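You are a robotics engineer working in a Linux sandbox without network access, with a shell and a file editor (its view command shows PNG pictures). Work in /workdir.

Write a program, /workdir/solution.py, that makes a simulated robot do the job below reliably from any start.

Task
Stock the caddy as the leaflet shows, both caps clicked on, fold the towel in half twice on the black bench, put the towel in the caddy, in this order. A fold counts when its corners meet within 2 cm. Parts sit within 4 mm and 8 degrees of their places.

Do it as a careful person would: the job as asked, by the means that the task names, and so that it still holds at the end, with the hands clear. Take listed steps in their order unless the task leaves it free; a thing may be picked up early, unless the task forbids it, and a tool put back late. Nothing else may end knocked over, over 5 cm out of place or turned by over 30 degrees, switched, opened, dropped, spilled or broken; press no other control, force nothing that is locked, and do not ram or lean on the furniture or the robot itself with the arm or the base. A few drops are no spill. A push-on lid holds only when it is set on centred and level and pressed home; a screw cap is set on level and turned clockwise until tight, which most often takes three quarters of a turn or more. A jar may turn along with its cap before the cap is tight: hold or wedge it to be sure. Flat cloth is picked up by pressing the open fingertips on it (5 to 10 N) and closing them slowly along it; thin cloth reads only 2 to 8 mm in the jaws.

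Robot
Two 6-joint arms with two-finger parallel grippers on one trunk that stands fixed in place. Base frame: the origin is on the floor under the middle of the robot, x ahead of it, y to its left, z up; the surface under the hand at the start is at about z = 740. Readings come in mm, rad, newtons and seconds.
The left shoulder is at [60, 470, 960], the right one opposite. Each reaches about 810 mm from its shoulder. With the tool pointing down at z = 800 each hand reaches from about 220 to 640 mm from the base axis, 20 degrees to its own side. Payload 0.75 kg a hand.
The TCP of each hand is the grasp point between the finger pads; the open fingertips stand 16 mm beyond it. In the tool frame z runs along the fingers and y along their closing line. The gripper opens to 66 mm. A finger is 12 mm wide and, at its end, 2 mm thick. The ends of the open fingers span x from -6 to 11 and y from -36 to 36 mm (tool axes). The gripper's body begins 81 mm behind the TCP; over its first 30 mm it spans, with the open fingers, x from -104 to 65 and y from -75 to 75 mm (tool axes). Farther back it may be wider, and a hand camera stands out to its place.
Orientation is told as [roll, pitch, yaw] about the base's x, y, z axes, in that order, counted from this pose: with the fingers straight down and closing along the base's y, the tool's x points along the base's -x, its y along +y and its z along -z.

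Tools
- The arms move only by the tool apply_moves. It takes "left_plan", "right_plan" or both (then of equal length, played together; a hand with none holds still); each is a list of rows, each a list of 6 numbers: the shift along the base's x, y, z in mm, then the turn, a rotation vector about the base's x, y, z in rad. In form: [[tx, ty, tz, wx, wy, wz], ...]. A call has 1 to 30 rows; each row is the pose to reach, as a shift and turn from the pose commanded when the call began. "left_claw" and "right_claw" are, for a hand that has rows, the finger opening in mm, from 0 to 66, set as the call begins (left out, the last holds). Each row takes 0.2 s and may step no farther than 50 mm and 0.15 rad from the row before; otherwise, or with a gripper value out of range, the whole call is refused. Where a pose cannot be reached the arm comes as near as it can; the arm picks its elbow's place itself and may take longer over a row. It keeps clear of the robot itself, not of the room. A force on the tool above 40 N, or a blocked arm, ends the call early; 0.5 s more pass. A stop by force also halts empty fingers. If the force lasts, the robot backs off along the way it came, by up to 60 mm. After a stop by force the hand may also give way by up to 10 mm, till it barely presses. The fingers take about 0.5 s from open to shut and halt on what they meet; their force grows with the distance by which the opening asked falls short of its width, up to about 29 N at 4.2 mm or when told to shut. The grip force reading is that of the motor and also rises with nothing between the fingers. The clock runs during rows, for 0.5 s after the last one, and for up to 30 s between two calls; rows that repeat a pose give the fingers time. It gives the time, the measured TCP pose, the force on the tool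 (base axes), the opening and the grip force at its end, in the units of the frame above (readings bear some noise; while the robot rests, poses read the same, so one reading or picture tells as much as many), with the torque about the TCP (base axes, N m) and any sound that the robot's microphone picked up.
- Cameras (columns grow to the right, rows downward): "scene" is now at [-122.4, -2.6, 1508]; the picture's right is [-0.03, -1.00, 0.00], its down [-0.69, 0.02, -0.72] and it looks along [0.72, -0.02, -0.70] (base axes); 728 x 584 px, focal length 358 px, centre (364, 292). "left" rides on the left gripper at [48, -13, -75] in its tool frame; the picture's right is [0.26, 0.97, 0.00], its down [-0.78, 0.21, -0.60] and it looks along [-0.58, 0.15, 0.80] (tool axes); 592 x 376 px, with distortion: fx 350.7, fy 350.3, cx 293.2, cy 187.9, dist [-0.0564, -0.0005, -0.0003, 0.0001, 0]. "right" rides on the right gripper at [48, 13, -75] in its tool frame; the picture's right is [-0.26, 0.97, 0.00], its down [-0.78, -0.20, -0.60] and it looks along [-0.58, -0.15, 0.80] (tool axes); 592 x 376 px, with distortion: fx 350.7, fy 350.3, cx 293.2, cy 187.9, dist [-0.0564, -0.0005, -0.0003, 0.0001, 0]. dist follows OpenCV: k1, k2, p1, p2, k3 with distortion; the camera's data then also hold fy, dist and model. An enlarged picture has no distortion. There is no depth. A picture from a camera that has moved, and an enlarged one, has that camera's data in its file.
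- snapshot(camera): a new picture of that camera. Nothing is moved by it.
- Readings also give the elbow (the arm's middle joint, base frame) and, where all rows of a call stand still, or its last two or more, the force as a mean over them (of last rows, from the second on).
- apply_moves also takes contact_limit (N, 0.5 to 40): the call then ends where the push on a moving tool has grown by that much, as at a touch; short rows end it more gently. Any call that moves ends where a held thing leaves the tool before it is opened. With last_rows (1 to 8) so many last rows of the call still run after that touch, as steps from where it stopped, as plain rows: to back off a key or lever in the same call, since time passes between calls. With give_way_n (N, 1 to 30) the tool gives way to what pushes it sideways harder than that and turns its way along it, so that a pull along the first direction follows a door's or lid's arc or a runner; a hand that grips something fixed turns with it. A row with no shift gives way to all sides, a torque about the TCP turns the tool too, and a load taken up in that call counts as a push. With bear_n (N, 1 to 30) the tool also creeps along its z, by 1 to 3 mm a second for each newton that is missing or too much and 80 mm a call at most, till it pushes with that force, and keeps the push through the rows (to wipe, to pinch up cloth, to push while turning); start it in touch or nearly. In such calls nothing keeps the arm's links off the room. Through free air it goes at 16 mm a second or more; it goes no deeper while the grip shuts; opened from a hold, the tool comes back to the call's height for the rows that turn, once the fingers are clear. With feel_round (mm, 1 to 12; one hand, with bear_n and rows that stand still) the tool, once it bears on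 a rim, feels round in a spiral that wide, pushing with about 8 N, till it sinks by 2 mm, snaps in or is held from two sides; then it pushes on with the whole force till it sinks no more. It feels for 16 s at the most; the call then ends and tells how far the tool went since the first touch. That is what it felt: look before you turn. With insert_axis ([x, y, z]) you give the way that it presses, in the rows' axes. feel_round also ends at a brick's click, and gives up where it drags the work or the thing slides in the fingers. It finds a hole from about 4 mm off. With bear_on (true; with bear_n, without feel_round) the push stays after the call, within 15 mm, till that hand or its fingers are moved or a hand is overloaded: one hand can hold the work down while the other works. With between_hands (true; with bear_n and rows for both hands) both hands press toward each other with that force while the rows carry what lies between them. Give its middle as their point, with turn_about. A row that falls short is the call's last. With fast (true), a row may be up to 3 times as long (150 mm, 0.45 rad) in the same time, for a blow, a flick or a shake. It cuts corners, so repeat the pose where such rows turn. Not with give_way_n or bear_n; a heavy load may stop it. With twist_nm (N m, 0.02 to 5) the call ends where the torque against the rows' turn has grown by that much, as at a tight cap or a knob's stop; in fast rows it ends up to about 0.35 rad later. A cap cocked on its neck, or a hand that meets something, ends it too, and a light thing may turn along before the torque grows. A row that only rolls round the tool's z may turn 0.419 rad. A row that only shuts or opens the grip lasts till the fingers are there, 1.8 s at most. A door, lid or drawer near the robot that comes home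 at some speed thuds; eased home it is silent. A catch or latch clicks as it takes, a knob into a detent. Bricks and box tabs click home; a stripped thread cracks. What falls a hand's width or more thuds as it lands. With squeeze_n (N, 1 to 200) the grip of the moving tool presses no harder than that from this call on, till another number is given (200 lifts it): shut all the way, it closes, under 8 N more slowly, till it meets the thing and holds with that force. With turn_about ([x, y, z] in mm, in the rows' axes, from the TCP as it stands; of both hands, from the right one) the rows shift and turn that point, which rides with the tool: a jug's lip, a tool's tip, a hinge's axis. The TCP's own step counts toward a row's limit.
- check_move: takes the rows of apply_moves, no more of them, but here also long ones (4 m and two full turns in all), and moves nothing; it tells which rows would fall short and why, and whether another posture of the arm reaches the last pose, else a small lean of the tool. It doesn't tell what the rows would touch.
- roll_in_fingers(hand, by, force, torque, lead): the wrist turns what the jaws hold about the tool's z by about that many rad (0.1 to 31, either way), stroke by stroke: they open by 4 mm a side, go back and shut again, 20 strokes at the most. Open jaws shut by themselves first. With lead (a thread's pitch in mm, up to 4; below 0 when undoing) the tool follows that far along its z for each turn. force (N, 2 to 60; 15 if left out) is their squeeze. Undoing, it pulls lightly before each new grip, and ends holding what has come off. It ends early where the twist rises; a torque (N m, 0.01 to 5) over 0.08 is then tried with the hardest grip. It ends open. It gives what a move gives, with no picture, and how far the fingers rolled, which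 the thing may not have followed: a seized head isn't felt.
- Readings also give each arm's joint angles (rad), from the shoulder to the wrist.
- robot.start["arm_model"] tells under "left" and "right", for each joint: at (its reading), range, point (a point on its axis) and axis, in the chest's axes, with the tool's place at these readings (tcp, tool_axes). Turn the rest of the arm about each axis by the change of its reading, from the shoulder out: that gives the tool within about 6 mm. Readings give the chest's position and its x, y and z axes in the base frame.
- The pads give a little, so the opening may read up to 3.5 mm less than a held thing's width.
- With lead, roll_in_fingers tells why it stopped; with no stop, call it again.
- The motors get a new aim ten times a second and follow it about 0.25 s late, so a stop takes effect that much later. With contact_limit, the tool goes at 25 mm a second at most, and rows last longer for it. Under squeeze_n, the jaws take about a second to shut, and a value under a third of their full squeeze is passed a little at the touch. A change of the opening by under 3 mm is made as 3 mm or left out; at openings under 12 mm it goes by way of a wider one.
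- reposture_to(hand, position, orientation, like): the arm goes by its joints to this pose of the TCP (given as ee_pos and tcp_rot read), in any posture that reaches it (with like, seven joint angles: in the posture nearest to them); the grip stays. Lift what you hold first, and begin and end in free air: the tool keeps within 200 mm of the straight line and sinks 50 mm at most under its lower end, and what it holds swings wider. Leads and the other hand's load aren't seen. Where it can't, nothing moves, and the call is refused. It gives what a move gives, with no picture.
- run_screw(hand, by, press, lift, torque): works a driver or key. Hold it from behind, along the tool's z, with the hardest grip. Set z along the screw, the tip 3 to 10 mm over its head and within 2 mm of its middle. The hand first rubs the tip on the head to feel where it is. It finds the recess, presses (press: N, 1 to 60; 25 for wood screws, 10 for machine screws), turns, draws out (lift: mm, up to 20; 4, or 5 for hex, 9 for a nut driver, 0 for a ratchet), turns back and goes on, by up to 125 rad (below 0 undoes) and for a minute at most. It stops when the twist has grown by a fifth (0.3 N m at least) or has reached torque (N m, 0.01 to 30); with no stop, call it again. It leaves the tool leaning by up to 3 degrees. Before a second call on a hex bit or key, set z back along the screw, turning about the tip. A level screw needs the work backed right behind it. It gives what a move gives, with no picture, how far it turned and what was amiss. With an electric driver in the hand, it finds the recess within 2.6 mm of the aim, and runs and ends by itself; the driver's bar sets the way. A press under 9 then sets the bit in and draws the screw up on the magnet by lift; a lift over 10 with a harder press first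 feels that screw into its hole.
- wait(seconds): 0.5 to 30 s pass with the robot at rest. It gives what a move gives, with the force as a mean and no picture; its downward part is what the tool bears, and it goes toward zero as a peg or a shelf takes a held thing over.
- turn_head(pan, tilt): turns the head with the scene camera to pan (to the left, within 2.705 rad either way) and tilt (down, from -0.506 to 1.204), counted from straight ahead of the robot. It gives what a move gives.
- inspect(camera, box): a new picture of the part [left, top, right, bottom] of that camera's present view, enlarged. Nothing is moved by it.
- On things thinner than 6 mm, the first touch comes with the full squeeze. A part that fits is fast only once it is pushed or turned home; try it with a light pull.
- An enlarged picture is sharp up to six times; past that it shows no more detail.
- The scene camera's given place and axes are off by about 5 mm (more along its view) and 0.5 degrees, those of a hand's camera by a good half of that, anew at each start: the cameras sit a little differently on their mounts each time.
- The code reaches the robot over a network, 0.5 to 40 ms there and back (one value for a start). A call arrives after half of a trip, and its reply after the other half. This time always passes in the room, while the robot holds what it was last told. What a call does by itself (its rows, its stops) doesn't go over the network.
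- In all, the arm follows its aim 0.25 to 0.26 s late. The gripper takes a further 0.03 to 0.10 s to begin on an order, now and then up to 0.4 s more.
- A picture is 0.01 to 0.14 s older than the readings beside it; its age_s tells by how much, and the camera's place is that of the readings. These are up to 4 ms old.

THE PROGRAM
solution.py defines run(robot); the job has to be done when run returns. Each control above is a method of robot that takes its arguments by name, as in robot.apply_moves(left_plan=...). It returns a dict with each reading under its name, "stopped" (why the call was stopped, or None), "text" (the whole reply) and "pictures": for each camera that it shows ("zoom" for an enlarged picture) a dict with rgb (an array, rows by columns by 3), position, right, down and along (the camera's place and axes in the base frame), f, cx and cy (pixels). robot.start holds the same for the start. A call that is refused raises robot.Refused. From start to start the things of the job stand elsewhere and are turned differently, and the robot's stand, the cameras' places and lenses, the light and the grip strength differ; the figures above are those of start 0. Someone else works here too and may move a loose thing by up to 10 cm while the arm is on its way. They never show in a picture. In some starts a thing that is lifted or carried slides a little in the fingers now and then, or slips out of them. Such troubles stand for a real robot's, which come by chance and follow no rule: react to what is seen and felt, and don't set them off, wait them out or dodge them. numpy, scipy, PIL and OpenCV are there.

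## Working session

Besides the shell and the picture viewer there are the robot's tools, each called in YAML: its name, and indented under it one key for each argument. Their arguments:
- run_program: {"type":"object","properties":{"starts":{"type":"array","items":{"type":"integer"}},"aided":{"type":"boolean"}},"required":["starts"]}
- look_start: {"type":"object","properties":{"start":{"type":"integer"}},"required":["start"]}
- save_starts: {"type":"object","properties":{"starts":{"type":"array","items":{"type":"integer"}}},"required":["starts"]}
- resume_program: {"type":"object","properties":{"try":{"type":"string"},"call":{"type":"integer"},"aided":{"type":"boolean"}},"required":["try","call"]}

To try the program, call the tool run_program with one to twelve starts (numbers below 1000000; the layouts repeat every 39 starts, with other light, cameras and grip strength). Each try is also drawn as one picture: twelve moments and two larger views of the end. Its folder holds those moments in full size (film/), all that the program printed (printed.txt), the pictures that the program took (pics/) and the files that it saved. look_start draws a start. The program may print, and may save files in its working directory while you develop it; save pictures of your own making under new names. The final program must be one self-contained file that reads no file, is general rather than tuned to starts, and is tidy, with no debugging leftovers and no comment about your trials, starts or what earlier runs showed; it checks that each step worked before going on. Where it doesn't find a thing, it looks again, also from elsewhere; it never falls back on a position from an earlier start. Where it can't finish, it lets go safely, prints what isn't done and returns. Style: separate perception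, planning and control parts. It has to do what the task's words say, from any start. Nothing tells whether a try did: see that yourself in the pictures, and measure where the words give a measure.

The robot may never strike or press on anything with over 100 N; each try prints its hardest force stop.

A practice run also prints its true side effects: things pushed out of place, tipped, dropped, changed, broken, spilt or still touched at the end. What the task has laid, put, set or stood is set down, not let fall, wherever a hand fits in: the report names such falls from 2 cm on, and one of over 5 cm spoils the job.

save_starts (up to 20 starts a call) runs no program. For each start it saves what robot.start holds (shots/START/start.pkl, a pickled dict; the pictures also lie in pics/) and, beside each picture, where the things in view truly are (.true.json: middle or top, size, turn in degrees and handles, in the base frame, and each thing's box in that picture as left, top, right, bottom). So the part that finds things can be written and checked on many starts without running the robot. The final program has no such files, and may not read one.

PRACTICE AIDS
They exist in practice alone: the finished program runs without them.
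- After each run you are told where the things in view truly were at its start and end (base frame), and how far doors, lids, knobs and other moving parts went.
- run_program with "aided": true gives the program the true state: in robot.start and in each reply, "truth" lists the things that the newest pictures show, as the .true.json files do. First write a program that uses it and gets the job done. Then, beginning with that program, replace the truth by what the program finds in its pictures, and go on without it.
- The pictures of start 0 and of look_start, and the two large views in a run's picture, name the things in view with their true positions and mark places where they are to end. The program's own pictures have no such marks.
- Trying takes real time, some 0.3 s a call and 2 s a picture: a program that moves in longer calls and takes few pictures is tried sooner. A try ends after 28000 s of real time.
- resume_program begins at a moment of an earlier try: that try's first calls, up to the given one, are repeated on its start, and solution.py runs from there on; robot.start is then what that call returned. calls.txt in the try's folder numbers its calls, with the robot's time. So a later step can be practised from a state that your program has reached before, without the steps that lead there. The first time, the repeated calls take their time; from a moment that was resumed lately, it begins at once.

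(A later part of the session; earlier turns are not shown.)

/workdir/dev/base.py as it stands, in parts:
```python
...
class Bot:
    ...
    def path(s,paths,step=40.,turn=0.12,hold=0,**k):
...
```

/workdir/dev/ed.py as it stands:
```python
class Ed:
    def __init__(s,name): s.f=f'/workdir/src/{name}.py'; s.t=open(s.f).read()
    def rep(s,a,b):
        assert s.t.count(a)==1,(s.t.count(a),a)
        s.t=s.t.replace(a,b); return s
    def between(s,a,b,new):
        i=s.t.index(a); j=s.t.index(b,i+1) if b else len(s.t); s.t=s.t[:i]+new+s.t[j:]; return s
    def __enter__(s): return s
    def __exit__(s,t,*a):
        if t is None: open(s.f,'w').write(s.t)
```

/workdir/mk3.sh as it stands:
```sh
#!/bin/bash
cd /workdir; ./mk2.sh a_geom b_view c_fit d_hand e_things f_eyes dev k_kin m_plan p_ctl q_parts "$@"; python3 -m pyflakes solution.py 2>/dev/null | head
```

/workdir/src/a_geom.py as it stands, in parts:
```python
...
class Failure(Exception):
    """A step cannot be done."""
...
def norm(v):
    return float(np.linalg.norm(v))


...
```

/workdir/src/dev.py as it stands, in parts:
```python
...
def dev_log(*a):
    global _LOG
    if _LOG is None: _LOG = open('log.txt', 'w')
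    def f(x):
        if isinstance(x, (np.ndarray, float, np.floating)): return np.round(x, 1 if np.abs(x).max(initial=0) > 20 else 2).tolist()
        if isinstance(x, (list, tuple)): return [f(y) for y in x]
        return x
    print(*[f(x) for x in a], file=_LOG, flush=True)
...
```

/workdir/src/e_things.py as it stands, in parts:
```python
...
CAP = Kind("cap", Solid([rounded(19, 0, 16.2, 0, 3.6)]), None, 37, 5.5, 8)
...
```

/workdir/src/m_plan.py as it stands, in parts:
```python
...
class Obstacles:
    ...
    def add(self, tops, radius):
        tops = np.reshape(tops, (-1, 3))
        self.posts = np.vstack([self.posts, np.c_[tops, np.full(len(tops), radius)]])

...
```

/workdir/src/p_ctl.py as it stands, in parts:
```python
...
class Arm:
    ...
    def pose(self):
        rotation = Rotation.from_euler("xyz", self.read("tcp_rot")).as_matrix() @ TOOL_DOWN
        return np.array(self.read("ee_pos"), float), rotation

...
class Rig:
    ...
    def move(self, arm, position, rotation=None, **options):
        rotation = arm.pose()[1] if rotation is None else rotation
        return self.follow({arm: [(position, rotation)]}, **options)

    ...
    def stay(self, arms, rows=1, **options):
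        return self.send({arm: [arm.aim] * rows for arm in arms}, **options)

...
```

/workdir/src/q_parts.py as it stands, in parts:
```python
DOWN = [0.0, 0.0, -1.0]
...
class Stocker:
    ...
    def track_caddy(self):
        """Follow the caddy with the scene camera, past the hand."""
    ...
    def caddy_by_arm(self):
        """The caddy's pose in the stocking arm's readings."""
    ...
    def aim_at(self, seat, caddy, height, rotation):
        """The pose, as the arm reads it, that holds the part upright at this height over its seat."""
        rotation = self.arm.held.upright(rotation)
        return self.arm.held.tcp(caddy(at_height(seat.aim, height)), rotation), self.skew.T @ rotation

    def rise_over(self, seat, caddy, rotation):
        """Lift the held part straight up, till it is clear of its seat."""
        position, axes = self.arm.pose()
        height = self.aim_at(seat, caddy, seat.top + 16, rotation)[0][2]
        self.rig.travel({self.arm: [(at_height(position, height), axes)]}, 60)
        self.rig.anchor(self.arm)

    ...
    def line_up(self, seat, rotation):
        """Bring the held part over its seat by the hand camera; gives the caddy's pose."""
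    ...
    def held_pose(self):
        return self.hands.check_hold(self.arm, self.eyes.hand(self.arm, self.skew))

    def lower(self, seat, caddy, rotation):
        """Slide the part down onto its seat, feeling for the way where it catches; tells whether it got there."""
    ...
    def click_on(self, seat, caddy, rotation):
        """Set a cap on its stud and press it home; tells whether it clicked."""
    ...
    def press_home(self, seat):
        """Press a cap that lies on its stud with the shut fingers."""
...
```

```bash
cd /workdir && sed -n 236,322p src/q_parts.py; cat src/dev.py
```

```text
        wanted = [seat.kind for seat in LEAFLET if seat not in self.filled]
        self.candidates = {kind: find_parts(view, kind, self.ground) for kind in set(wanted)}
        self.patches = {kind: patches(view, kind) for kind in set(wanted)}
        self.parts = [part for kind, found in self.candidates.items() for part in found[:wanted.count(kind)]]
        dev_log("survey", *[x for p in self.parts for x in (p.kind.name, p.foot, p.quality)])  # dev

    def pick_out(self, kind):
        """The part of this kind to take next, seen from close; and that view."""
        likely = sorted((part for part in self.parts if part.kind is kind), key=lambda part: self.arm.chain.least_lean(part.foot))
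        for rough in likely + [other for other in self.candidates[kind][:5] if other not in likely]:
            view = self.eyes.around(rough.foot, 85)
            part = self.standing(view, rough)
            mistaken = self.mistaken if self.mistaken and norm(self.mistaken.middle - rough.middle) < 30 else None
            if mistaken and not mistaken.fallen:
                part = self.lying(view, kind, rough.middle, 0.38) or part
            elif not mistaken and part.share < 0.8 and kind.tall:
                part = self.lying(view, kind, rough.middle, max(part.quality + 0.15, 0.38)) or part
            if part.sure or part.quality > 0.35:
                self.parts = [other for other in self.parts if other is not rough]
                return part, view
        for middle in [middle for middle in self.patches[kind] if self.ground(middle) is not None][:5]:
            view = self.eyes.around(at_height(middle, BENCH), 85)
            part = self.lying(view, kind, middle, 0.38)
            if part:
                self.parts = [other for other in self.parts if other.kind is not kind]
                return part, view
        part = self.search(kind)
        return part, self.eyes.around(part.foot, 85)

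    def standing(self, view, rough):
        """The part that stands near a rough sighting; it may be propped on the towel's edge, or partly under it."""
        kind, depth = rough.kind, self.towel.depth
        part = fit_part(view, kind, rough.pose, (10, 10, 0), (0.01, 8, 0.1))
        dev_part("scene", None, part, rough.foot)  # dev
        at_edge = -30 < depth(part.foot) < 25
        if part.share < 0.8:
            loose = fit_part(view, kind, part.pose, (10, 10, 0), (0.1, 8, 10))
            dev_part("scene, loose", None, loose, rough.foot)  # dev
            if loose.share > 0.85 and not loose.fallen:
                propped = at_edge and depth(part.foot + 100 * loose.pose.axes[:, 2]) < depth(part.foot) - 6
                level = BENCH + 3.5 if propped else part.foot[2]
                waist = view.at_level(view.project(loose.pose(kind.tips * UP)), level + kind.tips)
                loose.pose, loose.by_scene = Pose(at_height(waist, level)), not propped
                return loose
        if at_edge and not part.sure:
            bare = copy.deepcopy(view)
            hide_towel(bare)
            return fit_part(bare, kind, rough.pose, (10, 10, 0), (0.01, 8, 0.1))
        return part

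    def lying(self, view, kind, middle, quality):
        """A part that lies on its side near this point, or leans in the well, if it is seen that well."""
        level = self.ground(middle) or BENCH
        rests = [(np.pi / 2, level + kind.solid.radius)]
        if kind is BRUSH:
            rests.append((1.8, level + 20))
            rests += [(tilt, BENCH + 46) for tilt in (0.4, 0.6, 0.8) if norm(middle - self.caddy(WELL)) < 45]
        part = fit_fallen(view, kind, middle, rests)
        dev_fallen(part)  # dev
        return part if part.contrast > 0.6 and part.quality > quality else None

    def search(self, kind):
        """Look over the bench for a part with the hand cameras."""
        for arm in (self.helper, self.arm):
            for x, y in ((270, 420), (290, 190), (470, 420), (450, 170), (600, 330)):
                position = vec(x, y * SIDES[arm.side], BENCH + 230)
                rotation = tool_axes(arm.chain.outward(position), max(0.0, arm.chain.least_lean(position)))
                self.hands.go_over(arm, position, rotation, BENCH + 200, **{f"{arm.side}_claw": 66.0})
                view = self.eyes.hand(arm)
                self.hide_filled(view, self.caddy_by_arm())
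                for part in find_parts(view, kind, self.ground):
                    dev_part("search", arm, part, part.foot)  # dev
                    if part.quality > 0.5:
                        self.hands.park(arm)
                        part.pose, part.by_scene = part.pose.shifted(part.foot - arm.offset(part.foot)), False
                        return part
            self.hands.park(arm)
        raise Failure(f"the {kind.name} is not to be seen")

    def obstacles(self):
        obstacles = Obstacles()
        obstacles.add_caddy(self.caddy)
        for part in self.parts:
            obstacles.add_part(part.kind, part.foot)
        return obstacles

    def planner(self, arm, kind, onward, towel, shifts=(0.0,)):
import json, pickle, time, os
_LOG = None
TRUTH = []
def dev_log(*a):
    global _LOG
    if _LOG is None: _LOG = open('log.txt', 'w')
    def f(x):
        if isinstance(x, (np.ndarray, float, np.floating)): return np.round(x, 1 if np.abs(x).max(initial=0) > 20 else 2).tolist()
        if isinstance(x, (list, tuple)): return [f(y) for y in x]
        return x
    print(*[f(x) for x in a], file=_LOG, flush=True)
def dev_call(rig, control, arguments, reply):
    rig.calls += 1
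    if 'truth' in reply: TRUTH[:] = reply['truth']
    if 'left_ee_pos' in reply:
        extra = [l for l in reply['text'].split('\n') if not l.startswith(('left_', 'right_', 'chest', 'head', 'time', 'left j', 'right j', 'stops so'))]
        opts = {k: v for k, v in arguments.items() if not k.endswith('plan') and k not in ('like', 'position', 'orientation')}
        hs = [h for h in SIDES if h + '_plan' in arguments or arguments.get('hand') == h]
        dev_log(' #', rig.calls, reply['time_s'], control[:5], *[x for h in hs for x in (h[0].upper(), reply[h + '_ee_pos'], 'F', reply[h + '_force'], 'op', reply[h + '_opening'])], opts or '', extra or '')
    for name, pic in reply.get('pictures', {}).items():
        os.makedirs('p', exist_ok=True)
        cv2.imwrite(f'p/{rig.calls:03d}_{name}.png', pic['rgb'][:, :, ::-1])
        d = {k: np.asarray(v).tolist() for k, v in pic.items() if k != 'rgb'}
        d['readings'] = {k: v for k, v in rig.readings.items() if k.startswith(('left_', 'right_'))}
        d['camera'] = arguments.get('camera'); d['truth'] = reply.get('truth')
        json.dump(d, open(f'p/{rig.calls:03d}_{name}.json', 'w'))
def truth(name, key=None): return [t for t in TRUTH if t['name'] == name and (key is None or key in t)]
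def variant(n, tag):
    for i in range(999):
        try: os.makedirs(f'/tmp/var_{tag}/{i}'); return i % n
        except FileExistsError: pass
def dev_zoom(rig, pts):
    c = rig.robot.start['pictures'].get('scene') or rig.call('snapshot', camera='scene')['pictures']['scene']
    d = np.array(pts, float) - c['position']; z = d @ c['along']
    u = np.stack([c['cx'] + c['f'] * (d @ c['right']) / z, c['cy'] + c['f'] * (d @ c['down']) / z], -1)
    rig.call('inspect', camera='scene', box=[int(x) for x in (*np.maximum(u.min(0), 0), *np.minimum(u.max(0), (728, 584)))])

NAMES={'brush':'round brush','red tape':'red tape roll','blue tape':'blue tape roll','bag roll':'waste bag roll','cap':'peg cap'}
def dev_near(kind,p):
    T=truth(NAMES[kind.name],'centre')
    if not T: return None,None
    t=min(T,key=lambda t:norm((np.array(t['centre'])-p)[:2])); return at_height(t['centre'],t['centre'][2]-t['size'][2]/2),t['tilt']
def dev_part(tag,arm,s,guess):
    f,tilt=dev_near(s.kind,s.foot)
    dev_log(tag,s.kind.name,s.foot,'d',s.foot-guess,'q',s.share,s.contrast,s.seen,'tilt',round(np.degrees(s.pose.tilt),1),*(('ERR',s.foot-f,tilt) if f is not None else ()))
def dev_held(arm,view,s):
    p=view.tool.inverse()@s.pose
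    dev_log('held',s.kind.name,p.origin,'d',p.origin-arm.held.pose.origin,'dax',np.degrees(p.axes[:,2]-arm.held.pose.axes[:,2]),'q',s.share,s.contrast,s.seen,'true',*dev_near(s.kind,s.foot))
def dev_caddy(tag,s,guess=None):
    if s is None: return
    t=truth('caddy','top')
    dev_log(tag,s.foot,'yaw',round(np.degrees(heading(s.pose.axes[:,0])),1),'tilt',round(np.degrees(s.pose.tilt),1),'q',s.share,s.contrast,s.seen,*(('d',s.pose(THICK_PEG)-guess(THICK_PEG)) if guess else ()),*(('true',t[0]['top'],t[0]['yaw']) if t else ()))
def dev_true(seat):
    t=truth('caddy','top')
    if not t: return
    P=Pose(at_height(t[0]['top'],740),turn(np.radians(t[0]['yaw']+90)*UP)); f,tilt=dev_near(seat.kind,P(seat.foot))
    if f is not None: dev_log('true miss',P.inverse()(f)-seat.foot,tilt)
def dev_leaflet(rig):
    dev_zoom(rig,[[700,-100,740],[700,-600,740],[850,-100,1020],[850,-600,1020]]); dev_log('LEAFLET',rig.calls)
def dev_corners():
    t=truth('towel'); return np.array(t[0]['own_corners']) if t else None
def dev_spread(C): return round(max(norm((a-b)[:2]) for a in C for b in C))
def dev_towel(t):
    dev_log('towel',t.middle,t.length,t.width,round(t.area/402/297,2),'corners',*[t.corner(a,b)[:2] for a,b in((-1,1),(-1,-1),(1,-1),(1,1))],'true',dev_corners())
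def dev_hang(rig,arm,c):
    dev_zoom(rig,[c+[-120,170,0],c+[-120,-170,0],c+[200,170,300],c+[200,-170,300]])
    C=dev_corners()
    if C is not None: dev_log('hang',arm.opening,(C-arm.pose()[0]).round())
def dev_bench(rig): dev_zoom(rig,[[200,550,740],[200,-550,740],[800,550,800],[800,-550,800]]); dev_log('PICF',rig.calls)
def dev_variant():
    v=variant(len(VARS),'k'); dev_log('VARIANT',v); P.update(VARS[v]); dev_log('RES',*[x for k,x in VARS[v].items() if k!='steps' and (k not in B or B[k]!=x)])
    for k,x in VARS[v].items():
        if '.' in k: setattr(globals()[k.split('.')[0]+'_PINCH'],k.split('.')[1],x)
def dev_rep(tag,rig,flip=False):
    H=dev_corners(); dev_log('PIC'+tag,rig.calls)
    if H is not None: dev_log('RES',tag,dev_spread(H),((H-H[1])@turn(np.pi*flip*UP))[[0,2,3],:2].round())
def dev_step(name,job):
    rig=job.rig; D=dev_corners()
    if name==LEAFLET[-1].name: t=job.stocker.towel; dev_log('RES stocked',round(rig.readings['time_s']),round(t.length),round(t.width))
    if 'first' in name and D is not None: dev_log('RES F1',(D[3]-D[0])[:2],(D[2]-D[1])[:2]); dev_log('PIC1',rig.calls)
    if 'second' in name: dev_rep('2',rig)
    if 'in the caddy' in name: dev_rep('3',rig,True)
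def dev_dump(tag,**k):
    import types
    v=k['view']; P_=lambda p:(p.origin,p.axes); t=truth('caddy','top'); seat=k['seat']; f,tilt=dev_near(seat.kind,k['part'].origin)
    d=dict(eye=v.eye,axes=v.axes,focal=v.focal,centre=v.centre,bend=v.bend,size=v.size,rgb=v.rgb.astype(np.float16),hidden=v.hidden>0,filled=[LEAFLET.index(s) for s in k['filled']],seat=LEAFLET.index(seat),caddy=P_(k['caddy']),prior=P_(k['prior']),part=P_(k['part']),true=t,foot=f)
    if seat.kind is BRUSH: os.makedirs(tag,exist_ok=True); pickle.dump(d,open(f'{tag}/{len(os.listdir(tag)):02d}.pkl','wb'))
def dev_fallen(s):
    T=truth(NAMES[s.kind.name],'centre'); c=s.pose(s.kind.solid.middle); t=min(T,key=lambda t:norm(np.array(t['centre'])-c),default=None)
    dev_log('fallen',s.kind.name,c,'axis',s.pose.axes[:,2],'q',s.share,s.contrast,s.seen,*(('true',t['centre'],t['tilt']) if t else ()))
```

```bash
cd /workdir && cat src/r_cloth.py; cat dev/r2.sh dev/caps.py
```

```text
TOWEL_SIZES = [(410, 305), (410, 148), (210, 160)]
FIRST_CREASE = vec(370, 150, BENCH + 7)
RIDGE_INSET, END_INSET, STACK_ASIDE = 16.0, 67.0, -13.0
RIDGE_AHEAD = {"left": 2.3, "right": 0.3}

# How the hanging towel is laid down: the fingertips' way to go and their height, and the fingers' tilt.
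LAYING = [(230, 147), (197, 135), (165, 122), (133, 108)]
LAYING += [(155 * share, 145 * share ** 1.25) for share in np.linspace(0.72, 0, 9)]
LAYING_TILTS = np.interp([way for way, _ in LAYING], [0, 77, 155], [0.7, 0.85, 0.75])

# How the folded towel is drawn into the tray: the fingertips' way past its middle, their height and their tilt.
STOWING = [(-170, 118, 0.49), (-80, 118, 0.84), (10, 118, 0.84), (58, 55, 0.79), (70, 30, 0.52)]


class Pinch:
    """A way to take up cloth: the opening, the push, the fingers' tilt toward the cloth, how far in from
    the edge the inner finger stands, how far the hand goes inward as it shuts, and the least and most
    that it then holds."""

    def __init__(self, opening, force, tilt, reach, sweep, least, most):
        self.opening, self.force, self.tilt = opening, force, tilt
        self.reach, self.sweep, self.least, self.most = reach, sweep, least, most


RIDGE_PINCH = Pinch(54, 3.0, 0.0, 0, 0, 1.5, 7.5)
END_PINCH = Pinch(60, 12, 0.105, 46, 0, 5.5, 30)
STACK_PINCH = Pinch(66, 12, 0.26, 48, 28, 7.5, 30)
P = {}  # dev


class Folder:
    """Folds the towel and lays it in the tray."""

    def __init__(self, rig, eyes, hands, stocker):
        self.rig, self.eyes, self.hands, self.stocker = rig, eyes, hands, stocker
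        self.known = self.turned = self.stowed = False
        self.folds = self.misses = self.smoothings = 0
        self.holding = []

    # ---- looking

    def see(self):
        """The towel, as the scene camera sees it from close; its area tells how often it is folded."""
        self.hands.park(*self.rig.arms.values())
        rough = Towel(self.stocker.bench_view())
        folds = int(np.clip(np.round(np.log2(TOWEL_LENGTH * TOWEL_WIDTH / rough.area)), 0, 2))
        view = self.eyes.scene(rough.outline.min(0) - [45, 45, 30], rough.outline.max(0) + [45, 45, 30])
        towel = Towel(view, 2 ** folds)
        dev_towel(towel)  # dev
        return towel, folds

    def edge_by_hand(self, arm, edge, outward, layers):
        """A point of the towel's edge that the arm expects here, as its camera finds it."""
        found = Towel(self.eyes.hand(arm), layers).edge(edge, outward, span=24)
        dev_log("edge", arm.side, found, "d", (found - edge) @ outward)  # dev
        return found

    def corrections(self, edges, layers):
        """Hover over edges, each a point, its outward direction and the hand's yaw; tells how far off they are."""
        self.hover({arm: (point + 2 * UP, arm.chain.reaching(point + 40 * UP, yaw))
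                    for arm, (point, _, yaw) in edges.items()}, 40)
        return {arm: (self.edge_by_hand(arm, point, outward, layers) - point) * [1, 1, 0]
                for arm, (point, outward, _) in edges.items()}

    # ---- handling cloth; a spot is a place for the fingertips and the tool's axes there

    def guide(self, paths, speed):
        """Lead the fingertips through spots."""
        self.rig.travel({arm: [(tips - fingertip(axes), axes) for tips, axes in path]
                         for arm, path in paths.items()}, speed)

    def hover(self, spots, opening):
        """Bring the open fingertips to rest just over spots on the towel."""
        targets = {arm: (tips + 13 * UP - fingertip(axes), axes) for arm, (tips, axes) in spots.items()}
        paths = {}
        for arm, (position, axes) in targets.items():
            here, now = arm.pose()
            paths[arm] = [(here + max(0.0, position[2] + 25 - here[2]) * UP, now),
                          (position + np.clip(here[2] - position[2], 25, 60) * UP, axes), (position, axes)]
        self.rig.travel(paths, **{f"{arm.side}_claw": float(opening) for arm in spots})
        self.rig.settle(targets, 2.0, 2)

    def pinch(self, spots, way, inward=np.zeros(3)):
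        """Press the fingertips on spots and shut them slowly; tells how far off the spots they came down."""
        rig, arms = self.rig, list(spots)
        pressing = {"bear_n": way.force + 3 * min(self.misses, 2), "insert_axis": DOWN}
        rig.settle({arm: (tips + 10 * UP - fingertip(axes), axes) for arm, (tips, axes) in spots.items()}, 1.5, 3)
        self.guide({arm: [spot] for arm, spot in spots.items()}, 60)
        rig.stay(arms, 5, **pressing)
        strays = {arm: arm.pose()[0] + fingertip(axes) - tips for arm, (tips, axes) in spots.items()}
        dev_log("pressed", *strays.values())  # dev
        sweep = np.linspace(0, way.sweep, 9)[1:]
        rig.send({arm: [(arm.aim[0] + far * inward, arm.aim[1]) for far in sweep] for arm in arms},
                 squeeze_n=6, **pressing, **{f"{arm.side}_claw": 0.0 for arm in arms})
        self.holding = list(arms)
        rig.claw(arms, 0, 2, squeeze_n=200, **pressing)
        self.holding.sort(key=lambda arm: -arm.opening)
        grips = {arm: arm.pose()[0] + fingertip(axes) for arm, (_, axes) in spots.items()}
        self.guide({arm: [(grips[arm] + 25 * UP + 8 * inward, axes)] for arm, (_, axes) in spots.items()}, 60)
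        dev_log("RES op", *[arm.opening for arm in arms])  # dev
        if not all(way.least < arm.opening < way.most for arm in arms):
            self.misses += min(arm.opening for arm in arms) < way.least
            self.guide({arm: [(grips[arm] + 3 * UP, axes)] for arm, (_, axes) in spots.items()}, 60)
            self.release(way.opening)
            raise Failure("the fingers did not catch the towel cleanly")
        self.misses = 0
        for arm in arms:
            rig.anchor(arm)
        return strays

    def take_edge(self, arm, edge, outward, layers, way):
        """Pinch up all layers at a point of the edge, one finger on the bench; tells how far off it came down."""
        yaw = heading(outward) + np.pi / 2
        yaw += np.pi * (np.cos(yaw - arm.chain.outward(edge)) < 0)
        tilt = turn(way.tilt * np.cross(UP, outward))

        def spot(edge):
            tips = at_height(edge - outward * (way.reach - way.opening / 2 * np.cos(way.tilt)),
                             BENCH + max(way.opening / 2 * np.sin(way.tilt), 4.5 * layers))
            return tips, arm.chain.leaning(tips, yaw, tilt)

        self.hover({arm: spot(edge)}, way.opening)
        return self.pinch({arm: spot(self.edge_by_hand(arm, edge, outward, layers))}, way, -outward)[arm]

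    def release(self, opening, stroke=np.zeros(3)):
        """Open the fingers and stroke the pinched cloth flat with the inner one as they leave.

        Of two hands, the one that pinched up more goes first, past the towel's edge: the other keeps
        the towel from coming along if it has caught on a fingertip.
        """
        arms = list(self.holding)
        for arm in arms:
            self.rig.claw([arm], opening, 2)
            self.holding.remove(arm)
            position, axes = arm.pose()
            aside = 50 * axes[:, 0] * [1, 1, 0] * (len(arms) > 1)
            off = stroke + 12 * unit(stroke) + 25 * UP
            self.rig.travel({arm: [(position + step, axes) for step in (stroke, off + aside)]}, 110)
            self.rig.travel({arm: [(arm.pose()[0] + 35 * UP, arm.pose()[1])]}, 110, **{f"{arm.side}_claw": 60.0})
        self.hands.park(*arms)

    def drop(self, arm):
        """Let go of the cloth, if the hand has it, from low down."""
        if arm in self.holding:
            self.holding.remove(arm)
            position = arm.pose()[0]
            self.rig.move(arm, at_height(position, min(position[2], BENCH + 60)), speed=80)
            self.rig.claw([arm], 44, 2)

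    def rub(self, spots, shift, angle=0.0):
        """Press the open fingertips on spots of the towel, and slide or turn it under them."""
        pressing = {"bear_n": 6, "insert_axis": DOWN}
        self.hover(spots, 60)
        self.guide({arm: [spot] for arm, spot in spots.items()}, 60)
        self.rig.stay(list(spots), 5, **pressing)
        shares = np.linspace(0, 0.5, 17 if angle else 6)[1:]
        for _ in range(2):
            self.rig.send({arm: [(arm.aim[0] + share * shift, turn(share * angle * UP) @ arm.aim[1])
                                 for share in shares] for arm in spots}, **pressing)
        self.rig.follow({arm: [(arm.pose()[0] + 40 * UP, arm.pose()[1])] for arm in spots})
        self.hands.park(*spots)

    # ---- the steps

    def smooth(self, towel):
        """Draw a pleat out of the open towel, by one half of it."""
        if TOWEL_LENGTH - towel.length > TOWEL_WIDTH - towel.width:
            way, size, whole, asides = towel.left, towel.length, TOWEL_LENGTH, {self.rig.left: 0}
        else:
            way, size, whole = towel.ahead * (1 if towel.middle[0] < 440 else -1), towel.width, TOWEL_WIDTH
            asides = {arm: 135 * SIDES[arm.side] for arm in self.rig.arms.values()}
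        shift, spots = min(whole + 22 - size, 120) * way, {}
        for arm, aside in asides.items():
            tips = at_height(arm.offset(towel.middle + (size / 2 - 45) * way + aside * towel.left), towel.top)
            choices = [arm.chain.leaning(at, 0.0) for at in (tips, tips + shift)]
            spots[arm] = tips, max(choices, key=lambda axes: axes[2, 2])
        self.rub(spots, shift)

    def find_middle_line(self, towel):
        """The spots at both ends of the open towel's middle line, found by each hand's camera; and the ways inward."""
        handy = 1 if towel.middle[0] < 413 else -1
        edges, inward, hems, spots = {}, {}, {}, {}
        for arm in self.rig.arms.values():
            side = SIDES[arm.side]
            middle, ahead = towel.midway(towel.corner(-1, side), towel.corner(1, side))
            edges[arm], inward[arm] = middle + RIDGE_AHEAD[arm.side] * ahead, side * np.cross(ahead, UP)
            hems[arm] = towel.edge(towel.corner(handy, side) + 30 * inward[arm], handy * ahead), handy * ahead
        shifts = self.corrections({arm: (arm.offset(hem), way, heading(inward[arm]))
                                   for arm, (hem, way) in hems.items()}, 1)
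        dev_log("RES sh", *[round(s[0], 1) for s in shifts.values()])  # dev
        for arm, (hem, _) in hems.items():
            edges[arm] = towel.edge(edges[arm], -inward[arm]) + arm.offset(hem) - hem + shifts[arm]
            tips = at_height(edges[arm] + RIDGE_INSET * inward[arm], towel.top + 1)
            spots[arm] = tips, arm.chain.leaning(tips, heading(inward[arm]))
        self.hover(spots, RIDGE_PINCH.opening)
        for arm, (tips, axes) in spots.items():
            found = self.edge_by_hand(arm, edges[arm], -inward[arm], 1)
            spots[arm] = tips + (found - edges[arm]) * [1, 1, 0], axes
        return spots, inward

    def fold_lengthwise(self, towel):
        """Lift the towel by its middle line with both hands, and lay it down doubled."""
        front = min(towel.corner(-1, 1)[0], towel.corner(-1, -1)[0], self.stocker.caddy([-TRAY_HALF[0], 0, 0])[0] - 8)
        crease = np.maximum(FIRST_CREASE, [front + 20, 0, 0])
        spots, inward = self.find_middle_line(towel)
        self.pinch(spots, RIDGE_PINCH)
        paths = {}
        for arm, (tips, _) in spots.items():
            side, high = SIDES[arm.side], at_height(tips, BENCH + 160)
            end = at_height(arm.offset(crease + [0, side * (TOWEL_LENGTH / 2 - RIDGE_INSET - 1), 0]), crease[2])
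            paths[arm] = [(high, arm.chain.leaning(high, heading(inward[arm])))]
            for (way, height), tilt in zip(LAYING, LAYING_TILTS):
                tips = end + [way, 0, height]
                paths[arm].append((tips, arm.chain.leaning(tips, -side * np.pi / 2, turn([0, -tilt, 0]))))
        self.guide({arm: path[:2] for arm, path in paths.items()}, 120)
        self.guide({arm: path[2:] for arm, path in paths.items()}, 80)
        self.release(24, vec(-22, 0, 0))

    def fold_across(self, strip):
        """Carry the strip's left end over onto its right end."""
        arm, way = self.rig.left, END_PINCH
        hems = [strip.edge(strip.corner(1, side) - 35 * side * strip.left, strip.ahead) for side in (1, -1)]
        left = unit(hems[0] - hems[1])
        ahead = np.cross(left, UP)
        moving, lying = (strip.edge(hem + 35 * side * left - END_INSET * ahead, side * left)
                         for hem, side in zip(hems, (1, -1)))
        goal = arm.offset(lying)
        goal = goal + self.corrections({arm: (goal, -left, heading(ahead))}, 2)[arm]
        stray = self.take_edge(arm, arm.offset(moving), left, 2, way)
        rest = Towel(self.eyes.around(lying, 130, 10), 2)
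        drawn = rest.edge(lying, -left, 20) - lying
        hem = hems[1] + drawn
        goal = goal + 1.45 * drawn + rest.edge(hem, ahead) - hem + (stray @ ahead - 0.5) * ahead
        position, axes = arm.pose()
        start, end = position + fingertip(axes), at_height(goal + (way.reach + 9) * left, BENCH + 30)
        landing = arm.chain.reaching(at_height(end - 30 * left, BENCH + 60), heading(ahead))
        swing, shares = turn_of(landing @ axes.T), np.linspace(0.05, 1, 20)
        heights = np.interp(shares, [0, 0.15, 0.6, 1], [start[2], BENCH + 65, BENCH + 65, BENCH + 52])
        path = [(at_height(start + share * (end - start), height), turn(share * swing) @ axes)
                for share, height in zip(shares, heights)]
        self.guide({arm: path}, 100)
        self.rig.settle({arm: (path[-1][0] - fingertip(landing), landing)}, 1.5, 2)
        self.guide({arm: [(end, landing)]}, 60)
        self.release(44, -30 * left)

    def swivel(self, stack):
        """Press on the folded towel and turn it round where it lies, its closed end toward the caddy."""
        arm = self.rig.left
        tips = at_height(arm.offset(stack.middle), stack.top)
        self.rub({arm: (tips, tool_axes(arm.chain.outward(tips) - np.pi / 2))}, np.zeros(3), np.pi)

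    def stow(self, stack):
        """Take the folded towel by its closed end and draw it over the rim into the tray."""
        arm, tray = self.stocker.arm, self.stocker.caddy_by_arm()
        outward, drawn = -stack.left, -tray.axes[:, 1]
        edge = stack.edge((stack.corner(1, -1) + stack.corner(-1, -1)) / 2 + STACK_ASIDE * stack.ahead, outward)
        self.take_edge(arm, arm.offset(edge), outward, 4, STACK_PINCH)
        position, axes = arm.pose()
        square = tool_axes(heading(tray.axes[:, 0]))
        path = [(at_height(position + fingertip(axes) + 40 * outward, BENCH + 45), axes)]
        path += [(at_height(tray([STACK_ASIDE, 0, 0]) + far * drawn, BENCH + height),
                  turn(tilt * np.cross(drawn, UP)) @ square) for far, height, tilt in STOWING]
        self.guide({arm: path[:2]}, 110)
        self.guide({arm: path[2:4]}, 80)
        self.guide({arm: path[4:]}, 80)
        self.release(40)

    def advance(self):
        """One step toward the folded towel in the tray, and a look at what came of it."""
        self.stocker.track_caddy()
        towel, folds = self.see()
        pleated = towel.length < TOWEL_LENGTH - 15 or towel.width < TOWEL_WIDTH - 10
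        if folds == 0 and pleated and self.smoothings < 3:
            self.smoothings += 1
            self.smooth(towel)
        elif folds == 0:
            self.fold_lengthwise(towel)
        elif folds == 1:
            self.fold_across(towel)
        elif not self.turned:
            self.swivel(towel)
            self.turned = True
        else:
            self.stow(towel)
        towel, folds = self.see()
        if folds == 2 and self.turned and not self.stowed and towel.middle[1] > -200: dev_rep("W", self.rig, True)  # dev
        self.stowed = folds == 2 and np.abs(self.stocker.caddy.inverse()(towel.middle)[:2]).max() < 50
        dev_log("RES is", round(towel.length), round(towel.width))  # dev
        if not self.stowed and not np.allclose([towel.length, towel.width], TOWEL_SIZES[folds], atol=35):
            raise Failure(f"the towel measures {towel.length:.0f} by {towel.width:.0f} mm")
        self.folds = folds
#!/bin/bash
cd /workdir; for r in runs/$1_*; do echo -n "$(basename $r | sed 's/.*start//'): "; grep -h "^RES" $r/log.txt | grep -v "stocked\|undone 0\|RES is\|^RES $\|RES sh\|RES op\|RES W" | sed 's/RES //; s/ sl .*//' | tr '\n' '|' | sed 's/\.0\b//g; s/, /,/g; s/a move was cut short (stopped in row//g'; echo; done
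import glob,re,ast,sys,numpy as np
rows=[]
vecof=lambda l,k=0: np.array(ast.literal_eval(re.findall(r'(\[[-\d., ]*\])',l)[k]))
for f in sorted(sum([glob.glob(f'/workdir/runs/{n}*/log.txt') for n in sys.argv[1:]],[])):
    L=open(f).read().split('\n')
    for i,l in enumerate(L):
        if l.startswith('line up miss') and any('held cap' in x for x in L[i-4:i]):
            nxt=[x for x in L[i+1:i+6] if x.startswith(' #')]; prv=[x for x in L[i-9:i] if x.startswith(' #')][-1]
            if len(nxt)>=2 and 'bear_n' in nxt[1] and L[i+1].startswith('true miss'):
                m=vecof(l); t=vecof(L[i+1]); p0,p1,p2=vecof(prv),vecof(nxt[0]),vecof(nxt[1])
                w=re.search(r'touch: (\[.*?\])',nxt[1]); w=np.array(ast.literal_eval(w[1])) if w else np.zeros(3)
                dt=float(nxt[1].split()[2])-float(nxt[0].split()[2]); thin=p0[2]>858
                sh=np.array([2.3 if thin else .7,0,0]); touch=p2-w-p0
                rows.append((round((t+touch)[2],1),f.split('/')[-2].replace('start',''),'thin ' if thin else 'thick',round(p0[0]),'est',(m-sh)[:2].round(1),'true',t[:2].round(1),'desc',(p1-p0).round(1),'touch',touch[:2].round(1),'at true',(t+touch)[:2].round(1),'went',w,round(dt,1),'snap' in nxt[1],'2nd' if 'bear_n' in nxt[2] else '', 'snap' in nxt[2] or ''))
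np.set_printoptions(formatter={'float':lambda x:f'{x:4.1f}'})
for r in sorted(rows,key=lambda r:r[0]): print(*r)
```

```bash
cd /workdir && grep -v "^ #\|^settled\|^check\|^track\|^scene caddy" runs/075_start2001/log.txt | tail -75 | cut -c1-190
```

```text
held cap [3.1, 1.09, 14.52] d [-0.88, 1.05, -6.78] dax [-17.88, -0.23, 6.57] q 0.49 0.55 41 true [619.0, -452.0, 846.0] 43
held cap [1.41, 1.26, 19.96] d [-2.56, 1.22, -1.34] dax [17.28, -0.21, -0.59] q 0.42 0.1 45 true [619.0, -452.0, 846.0] 43
held cap [8.85, 0.57, 17.49] d [4.88, 0.53, -3.81] dax [-35.0, -2.9, 21.6] q 1.0 0.66 44 true [619.0, -452.0, 846.0] 43
above [458.1, -370.8, 741.2] yaw -0.9 tilt 0.1 q 0.58 0.92 169 d [-2.22, 1.47, 0.17] true [458.0, -374.0, 744.0] -91.0
line up miss [-2.99, -1.88, 16.87] tilt 42.2
true miss [-0.06, -0.58, 14.5] 43
held cap [8.93, 0.56, 17.72] d [0.08, -0.01, 0.23] dax [-0.11, 0.06, 0.14] q 0.98 0.37 45 true [614.0, -462.0, 844.0] 2
above [446.5, -366.3, 742.0] yaw -0.9 tilt 0.1 q 0.47 0.63 57 d [-13.78, 5.96, 1.0] true [458.0, -374.0, 744.0] -91.0
above [459.3, -372.9, 741.2] yaw -0.4 tilt 0.0 q 0.6 0.41 53 d [-1.03, 0.62, 0.36] true [458.0, -374.0, 744.0] -91.0
line up miss [-4.41, 1.68, 13.0] tilt 0.48
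true miss [-4.89, -10.66, 12.5] 2
held cap [9.53, 0.21, 17.71] d [0.61, -0.36, -0.01] dax [-0.0, -0.07, 0.01] q 0.96 0.42 45 true [619.0, -463.0, 846.0] 2
above [464.4, -364.8, 740.7] yaw -0.4 tilt 0.1 q 0.52 0.7 56 d [4.11, 8.76, -0.11] true [458.0, -374.0, 744.0] -91.0
above [458.4, -372.8, 741.3] yaw -0.4 tilt 0.0 q 0.6 0.55 60 d [-1.89, 0.76, 0.61] true [458.0, -374.0, 744.0] -91.0
line up miss [1.15, 0.31, 14.15] tilt 0.19
true miss [0.13, -11.58, 14.5] 2
held cap [9.35, 0.7, 17.82] d [-0.18, 0.49, 0.11] dax [-0.86, -0.26, 1.19] q 0.93 0.35 45 true [620.0, -464.0, 846.0] 3
above [458.7, -367.8, 741.4] yaw -0.4 tilt 0.0 q 0.47 0.73 60 d [-1.73, 5.69, 0.55] true [458.0, -374.0, 744.0] -91.0
above [458.0, -372.8, 741.2] yaw -0.4 tilt 0.0 q 0.49 0.62 61 d [-2.42, 0.78, 0.33] true [458.0, -374.0, 744.0] -91.0
line up miss [0.15, 0.38, 14.67] tilt 1.64
true miss [1.15, -12.56, 14.5] 3
held cap [9.63, 0.13, 16.96] d [0.28, -0.57, -0.87] dax [-1.2, 0.14, 1.73] q 0.93 0.41 45 true [620.0, -465.0, 846.0] 4
above [456.3, -367.3, 740.1] yaw -0.3 tilt 0.0 q 0.42 0.75 64 d [-4.16, 6.49, -0.69] true [458.0, -374.0, 744.0] -91.0
above [457.1, -373.1, 740.9] yaw -0.3 tilt 0.0 q 0.55 0.65 62 d [-3.32, 0.66, 0.09] true [458.0, -374.0, 744.0] -91.0
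line up miss [2.62, -0.85, 14.49] tilt 2.4
true miss [1.16, -13.56, 14.5] 4
held cap [10.08, 1.64, 12.5] d [0.45, 1.51, -4.46] dax [1.39, -1.01, -1.95] q 0.93 0.65 42 true [617.0, -464.0, 847.0] 2
above [459.4, -364.9, 740.5] yaw -0.3 tilt 0.1 q 0.66 0.85 62 d [-1.05, 8.81, -0.4] true [458.0, -374.0, 744.0] -91.0
above [459.2, -372.3, 741.6] yaw -0.3 tilt 0.0 q 0.65 0.67 60 d [-1.22, 1.47, 0.83] true [458.0, -374.0, 744.0] -91.0
line up miss [-5.67, 0.88, 17.11] tilt 2.85
true miss [-1.85, -12.61, 15.5] 2
held cap [-3.6, 1.6, 23.2] d [-13.71, 0.0, 10.69] dax [0.26, -1.63, -0.19] q 0.87 0.52 53 true [623.0, -465.0, 844.0] 4
above [464.0, -362.1, 741.0] yaw -0.3 tilt 0.1 q 0.52 0.87 65 d [3.56, 11.68, 0.27] true [458.0, -374.0, 744.0] -91.0
above [459.1, -373.1, 741.7] yaw -0.3 tilt 0.0 q 0.46 0.7 68 d [-1.37, 0.65, 0.82] true [458.0, -374.0, 744.0] -91.0
line up miss [15.4, 2.0, 20.0] tilt 1.84
true miss [4.15, -12.51, 11.5] 5
held cap [-6.8, 3.7, 26.3] d [-3.15, 2.03, 3.15] dax [2.02, -1.8, -2.35] q 0.84 0.45 51 true [608.0, -466.0, 842.0] 6
above [469.2, -365.1, 740.4] yaw -0.6 tilt 0.1 q 0.48 0.76 99 d [8.8, 7.74, -0.34] true [458.0, -374.0, 744.0] -91.0
above [462.3, -370.9, 741.5] yaw -1.4 tilt 0.1 q 0.45 0.5 93 d [1.82, -0.1, 0.68] true [458.0, -374.0, 744.0] -91.0
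line up miss [5.13, 2.53, 18.1] tilt 3.83
true miss [-10.82, -14.77, 10.5] 6
RES FAIL 408 the cap does not go on
PICF 409
carry at 140.0
held cap [-1.92, -1.23, 17.37] d [4.85, -4.91, -8.97] dax [5.69, -4.74, -5.04] q 0.73 0.81 51 true [443.0, -204.0, 878.0] 39
drop from cap [[442.0, -204.0, 752.0], 28] over 3.2 []
let go cap [432.8, -195.5, 762.1] d [-8.8, -7.3, 4.96] q 0.7 0.6 57 tilt 5.8 ERR [-15.2, 6.49, 16.12] 1
survey cap [464.0, -199.7, 740.0] 0.94 cap [569.2, 258.8, 740.0] 0.83
hand caddy [459.1, -381.0, 744.1] yaw -0.5 tilt 2.4 q 0.84 0.99 353 d [-1.05, -6.78, -0.33] true [459.0, -375.0, 744.0] -91.0
skew [2.32, -0.77, 0.27] caddy [461.0, -375.5, 742.7]
seated cap [1.49, 1.64, -1.13] 0.87 0.45 0.22
scene cap [463.8, -199.8, 740.0] d [-0.11, -0.1, 0.01] q 0.91 1.0 64 tilt 0.4 ERR [15.84, 2.25, -6.0] 1
RES FAIL 426 there is no clear way to grip it
PICF 427
survey cap [463.9, -199.6, 740.0] 0.95 cap [569.2, 258.8, 740.0] 0.84
seated cap [0.45, 0.74, -0.2] 0.54 0.39 0.19
scene cap [463.8, -199.8, 740.0] d [-0.09, -0.24, 0.01] q 0.94 1.0 64 tilt 0.4 ERR [15.82, 2.19, -6.0] 1
RES FAIL 431 there is no clear way to grip it
PICF 432
survey cap [463.9, -199.6, 740.0] 0.95 cap [569.2, 258.9, 740.0] 0.85
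seated cap [1.84, 2.18, -1.54] 0.65 0.36 0.26
scene cap [463.8, -199.8, 740.0] d [-0.09, -0.25, 0.01] q 0.94 1.0 64 tilt 0.4 ERR [15.82, 2.2, -6.0] 1
RES FAIL 436 there is no clear way to grip it
PICF 437
survey cap [464.0, -199.6, 740.0] 0.95 cap [569.2, 258.8, 740.0] 0.82
seated cap [0.23, 0.6, -0.3] 0.88 0.42 0.21
scene cap [463.8, -199.7, 740.0] d [-0.12, -0.11, 0.01] q 0.91 1.0 64 tilt 0.4 ERR [15.85, 2.26, -6.0] 1
RES FAIL 441 there is no clear way to grip it
PICF 442
survey cap [463.9, -199.6, 740.0] 0.95 cap [569.2, 258.8, 740.0] 0.83
seated cap [1.58, 1.9, -1.55] 1.13 0.33 0.24
scene cap [463.8, -199.8, 740.0] d [-0.09, -0.16, 0.01] q 0.92 1.0 64 tilt 0.4 ERR [15.82, 2.23, -6.0] 1
RES FAIL 446 there is no clear way to grip it
PICF 447
RES undone 5
```

```bash
cd /workdir && python3 - <<'P'
import sys; sys.path.insert(0,'dev')
from ed import Ed
with Ed('q_parts') as e:
    e.between('    def click_on(self, seat, caddy, rotation):','    def press_home(self, seat):','''    def click_on(self, seat, caddy, rotation, feel):
        """Set a cap on its stud, feeling for it if told to, and press it home; tells whether it clicked.

        The cap comes down in stages from higher up, so that the joints' friction has turned before it meets the stud.
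        """
        arm = self.arm
        for height in (14, 7, 2, -5):
            position, axes = self.aim_at(seat, caddy, seat.top + height, rotation)
            said = self.rig.move(arm, position, axes, speed=40)["text"]
            dev_log("CAP stage", height, arm.pose()[0] - position)  # dev
        if feel and arm.pose()[0][2] > position[2] + 2.5:
            said = self.rig.stay([arm], 4, bear_n=8, insert_axis=DOWN, feel_round=3)["text"]
            dev_log("CAP felt", arm.pose()[0] - position)  # dev
        for force in (16, 24):
            off = arm.pose()[0] - position
            if "snap" not in said and -9 < off[2] < 2.5 and norm(off[:2]) < 6:
                said = self.rig.stay([arm], 4, bear_n=force, insert_axis=DOWN, feel_round=2)["text"]
                dev_log("CAP pressed", force, arm.pose()[0] - position)  # dev
        dev_log("CAP end", "snap" in said)  # dev
        if "snap" in said:
            self.clicked.add(seat)
        return seat in self.clicked

''')
    e.rep('''        for _ in range(4):
            if (self.click_on if seat.kind is CAP else self.lower)(seat, self.line_up(seat, rotation), rotation):
                break
            self.rise_over(seat, self.caddy_by_arm(), rotation)
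            self.track_caddy()
''','''        for attempt in range(5):
            caddy = self.line_up(seat, rotation)
            if self.click_on(seat, caddy, rotation, attempt > 1) if seat.kind is CAP else self.lower(seat, caddy, rotation):
                break
            self.rise_over(seat, self.caddy_by_arm(), rotation)
            self.held_pose()
            if arm.held.pivot > 0.3:
                raise Failure(f"the {seat.kind.name} has turned in the fingers")
            self.track_caddy()
''')
    e.rep('''        self.kind, self.pose, self.bias = kind, pose, bias
''','''        self.kind, self.pose, self.bias = kind, pose, bias
        self.first_axis = pose.axes[:, 2]

    @property
    def pivot(self):
        """How far the part has turned in the jaws since it was gripped."""
        return norm(self.pose.axes[:, 2] - self.first_axis)
''')
P
grep -n "def between" -A8 dev/ed.py; sed -n '/def click_on/,/def press_home/p' src/q_parts.py | tail -8; ./mk3.sh r_cloth x_v s_job
```

```text
6:    def between(s,a,b,new):
7-        i=s.t.index(a); j=s.t.index(b,i+1) if b else len(s.t); s.t=s.t[:i]+new+s.t[j:]; return s
8-    def __enter__(s): return s
9-    def __exit__(s,t,*a):
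10-        if t is None: open(s.f,'w').write(s.t)
                said = self.rig.stay([arm], 4, bear_n=force, insert_axis=DOWN, feel_round=2)["text"]
                dev_log("CAP pressed", force, arm.pose()[0] - position)  # dev
        dev_log("CAP end", "snap" in said)  # dev
        if "snap" in said:
            self.clicked.add(seat)
        return seat in self.clicked

    def press_home(self, seat):
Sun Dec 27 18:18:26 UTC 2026
```

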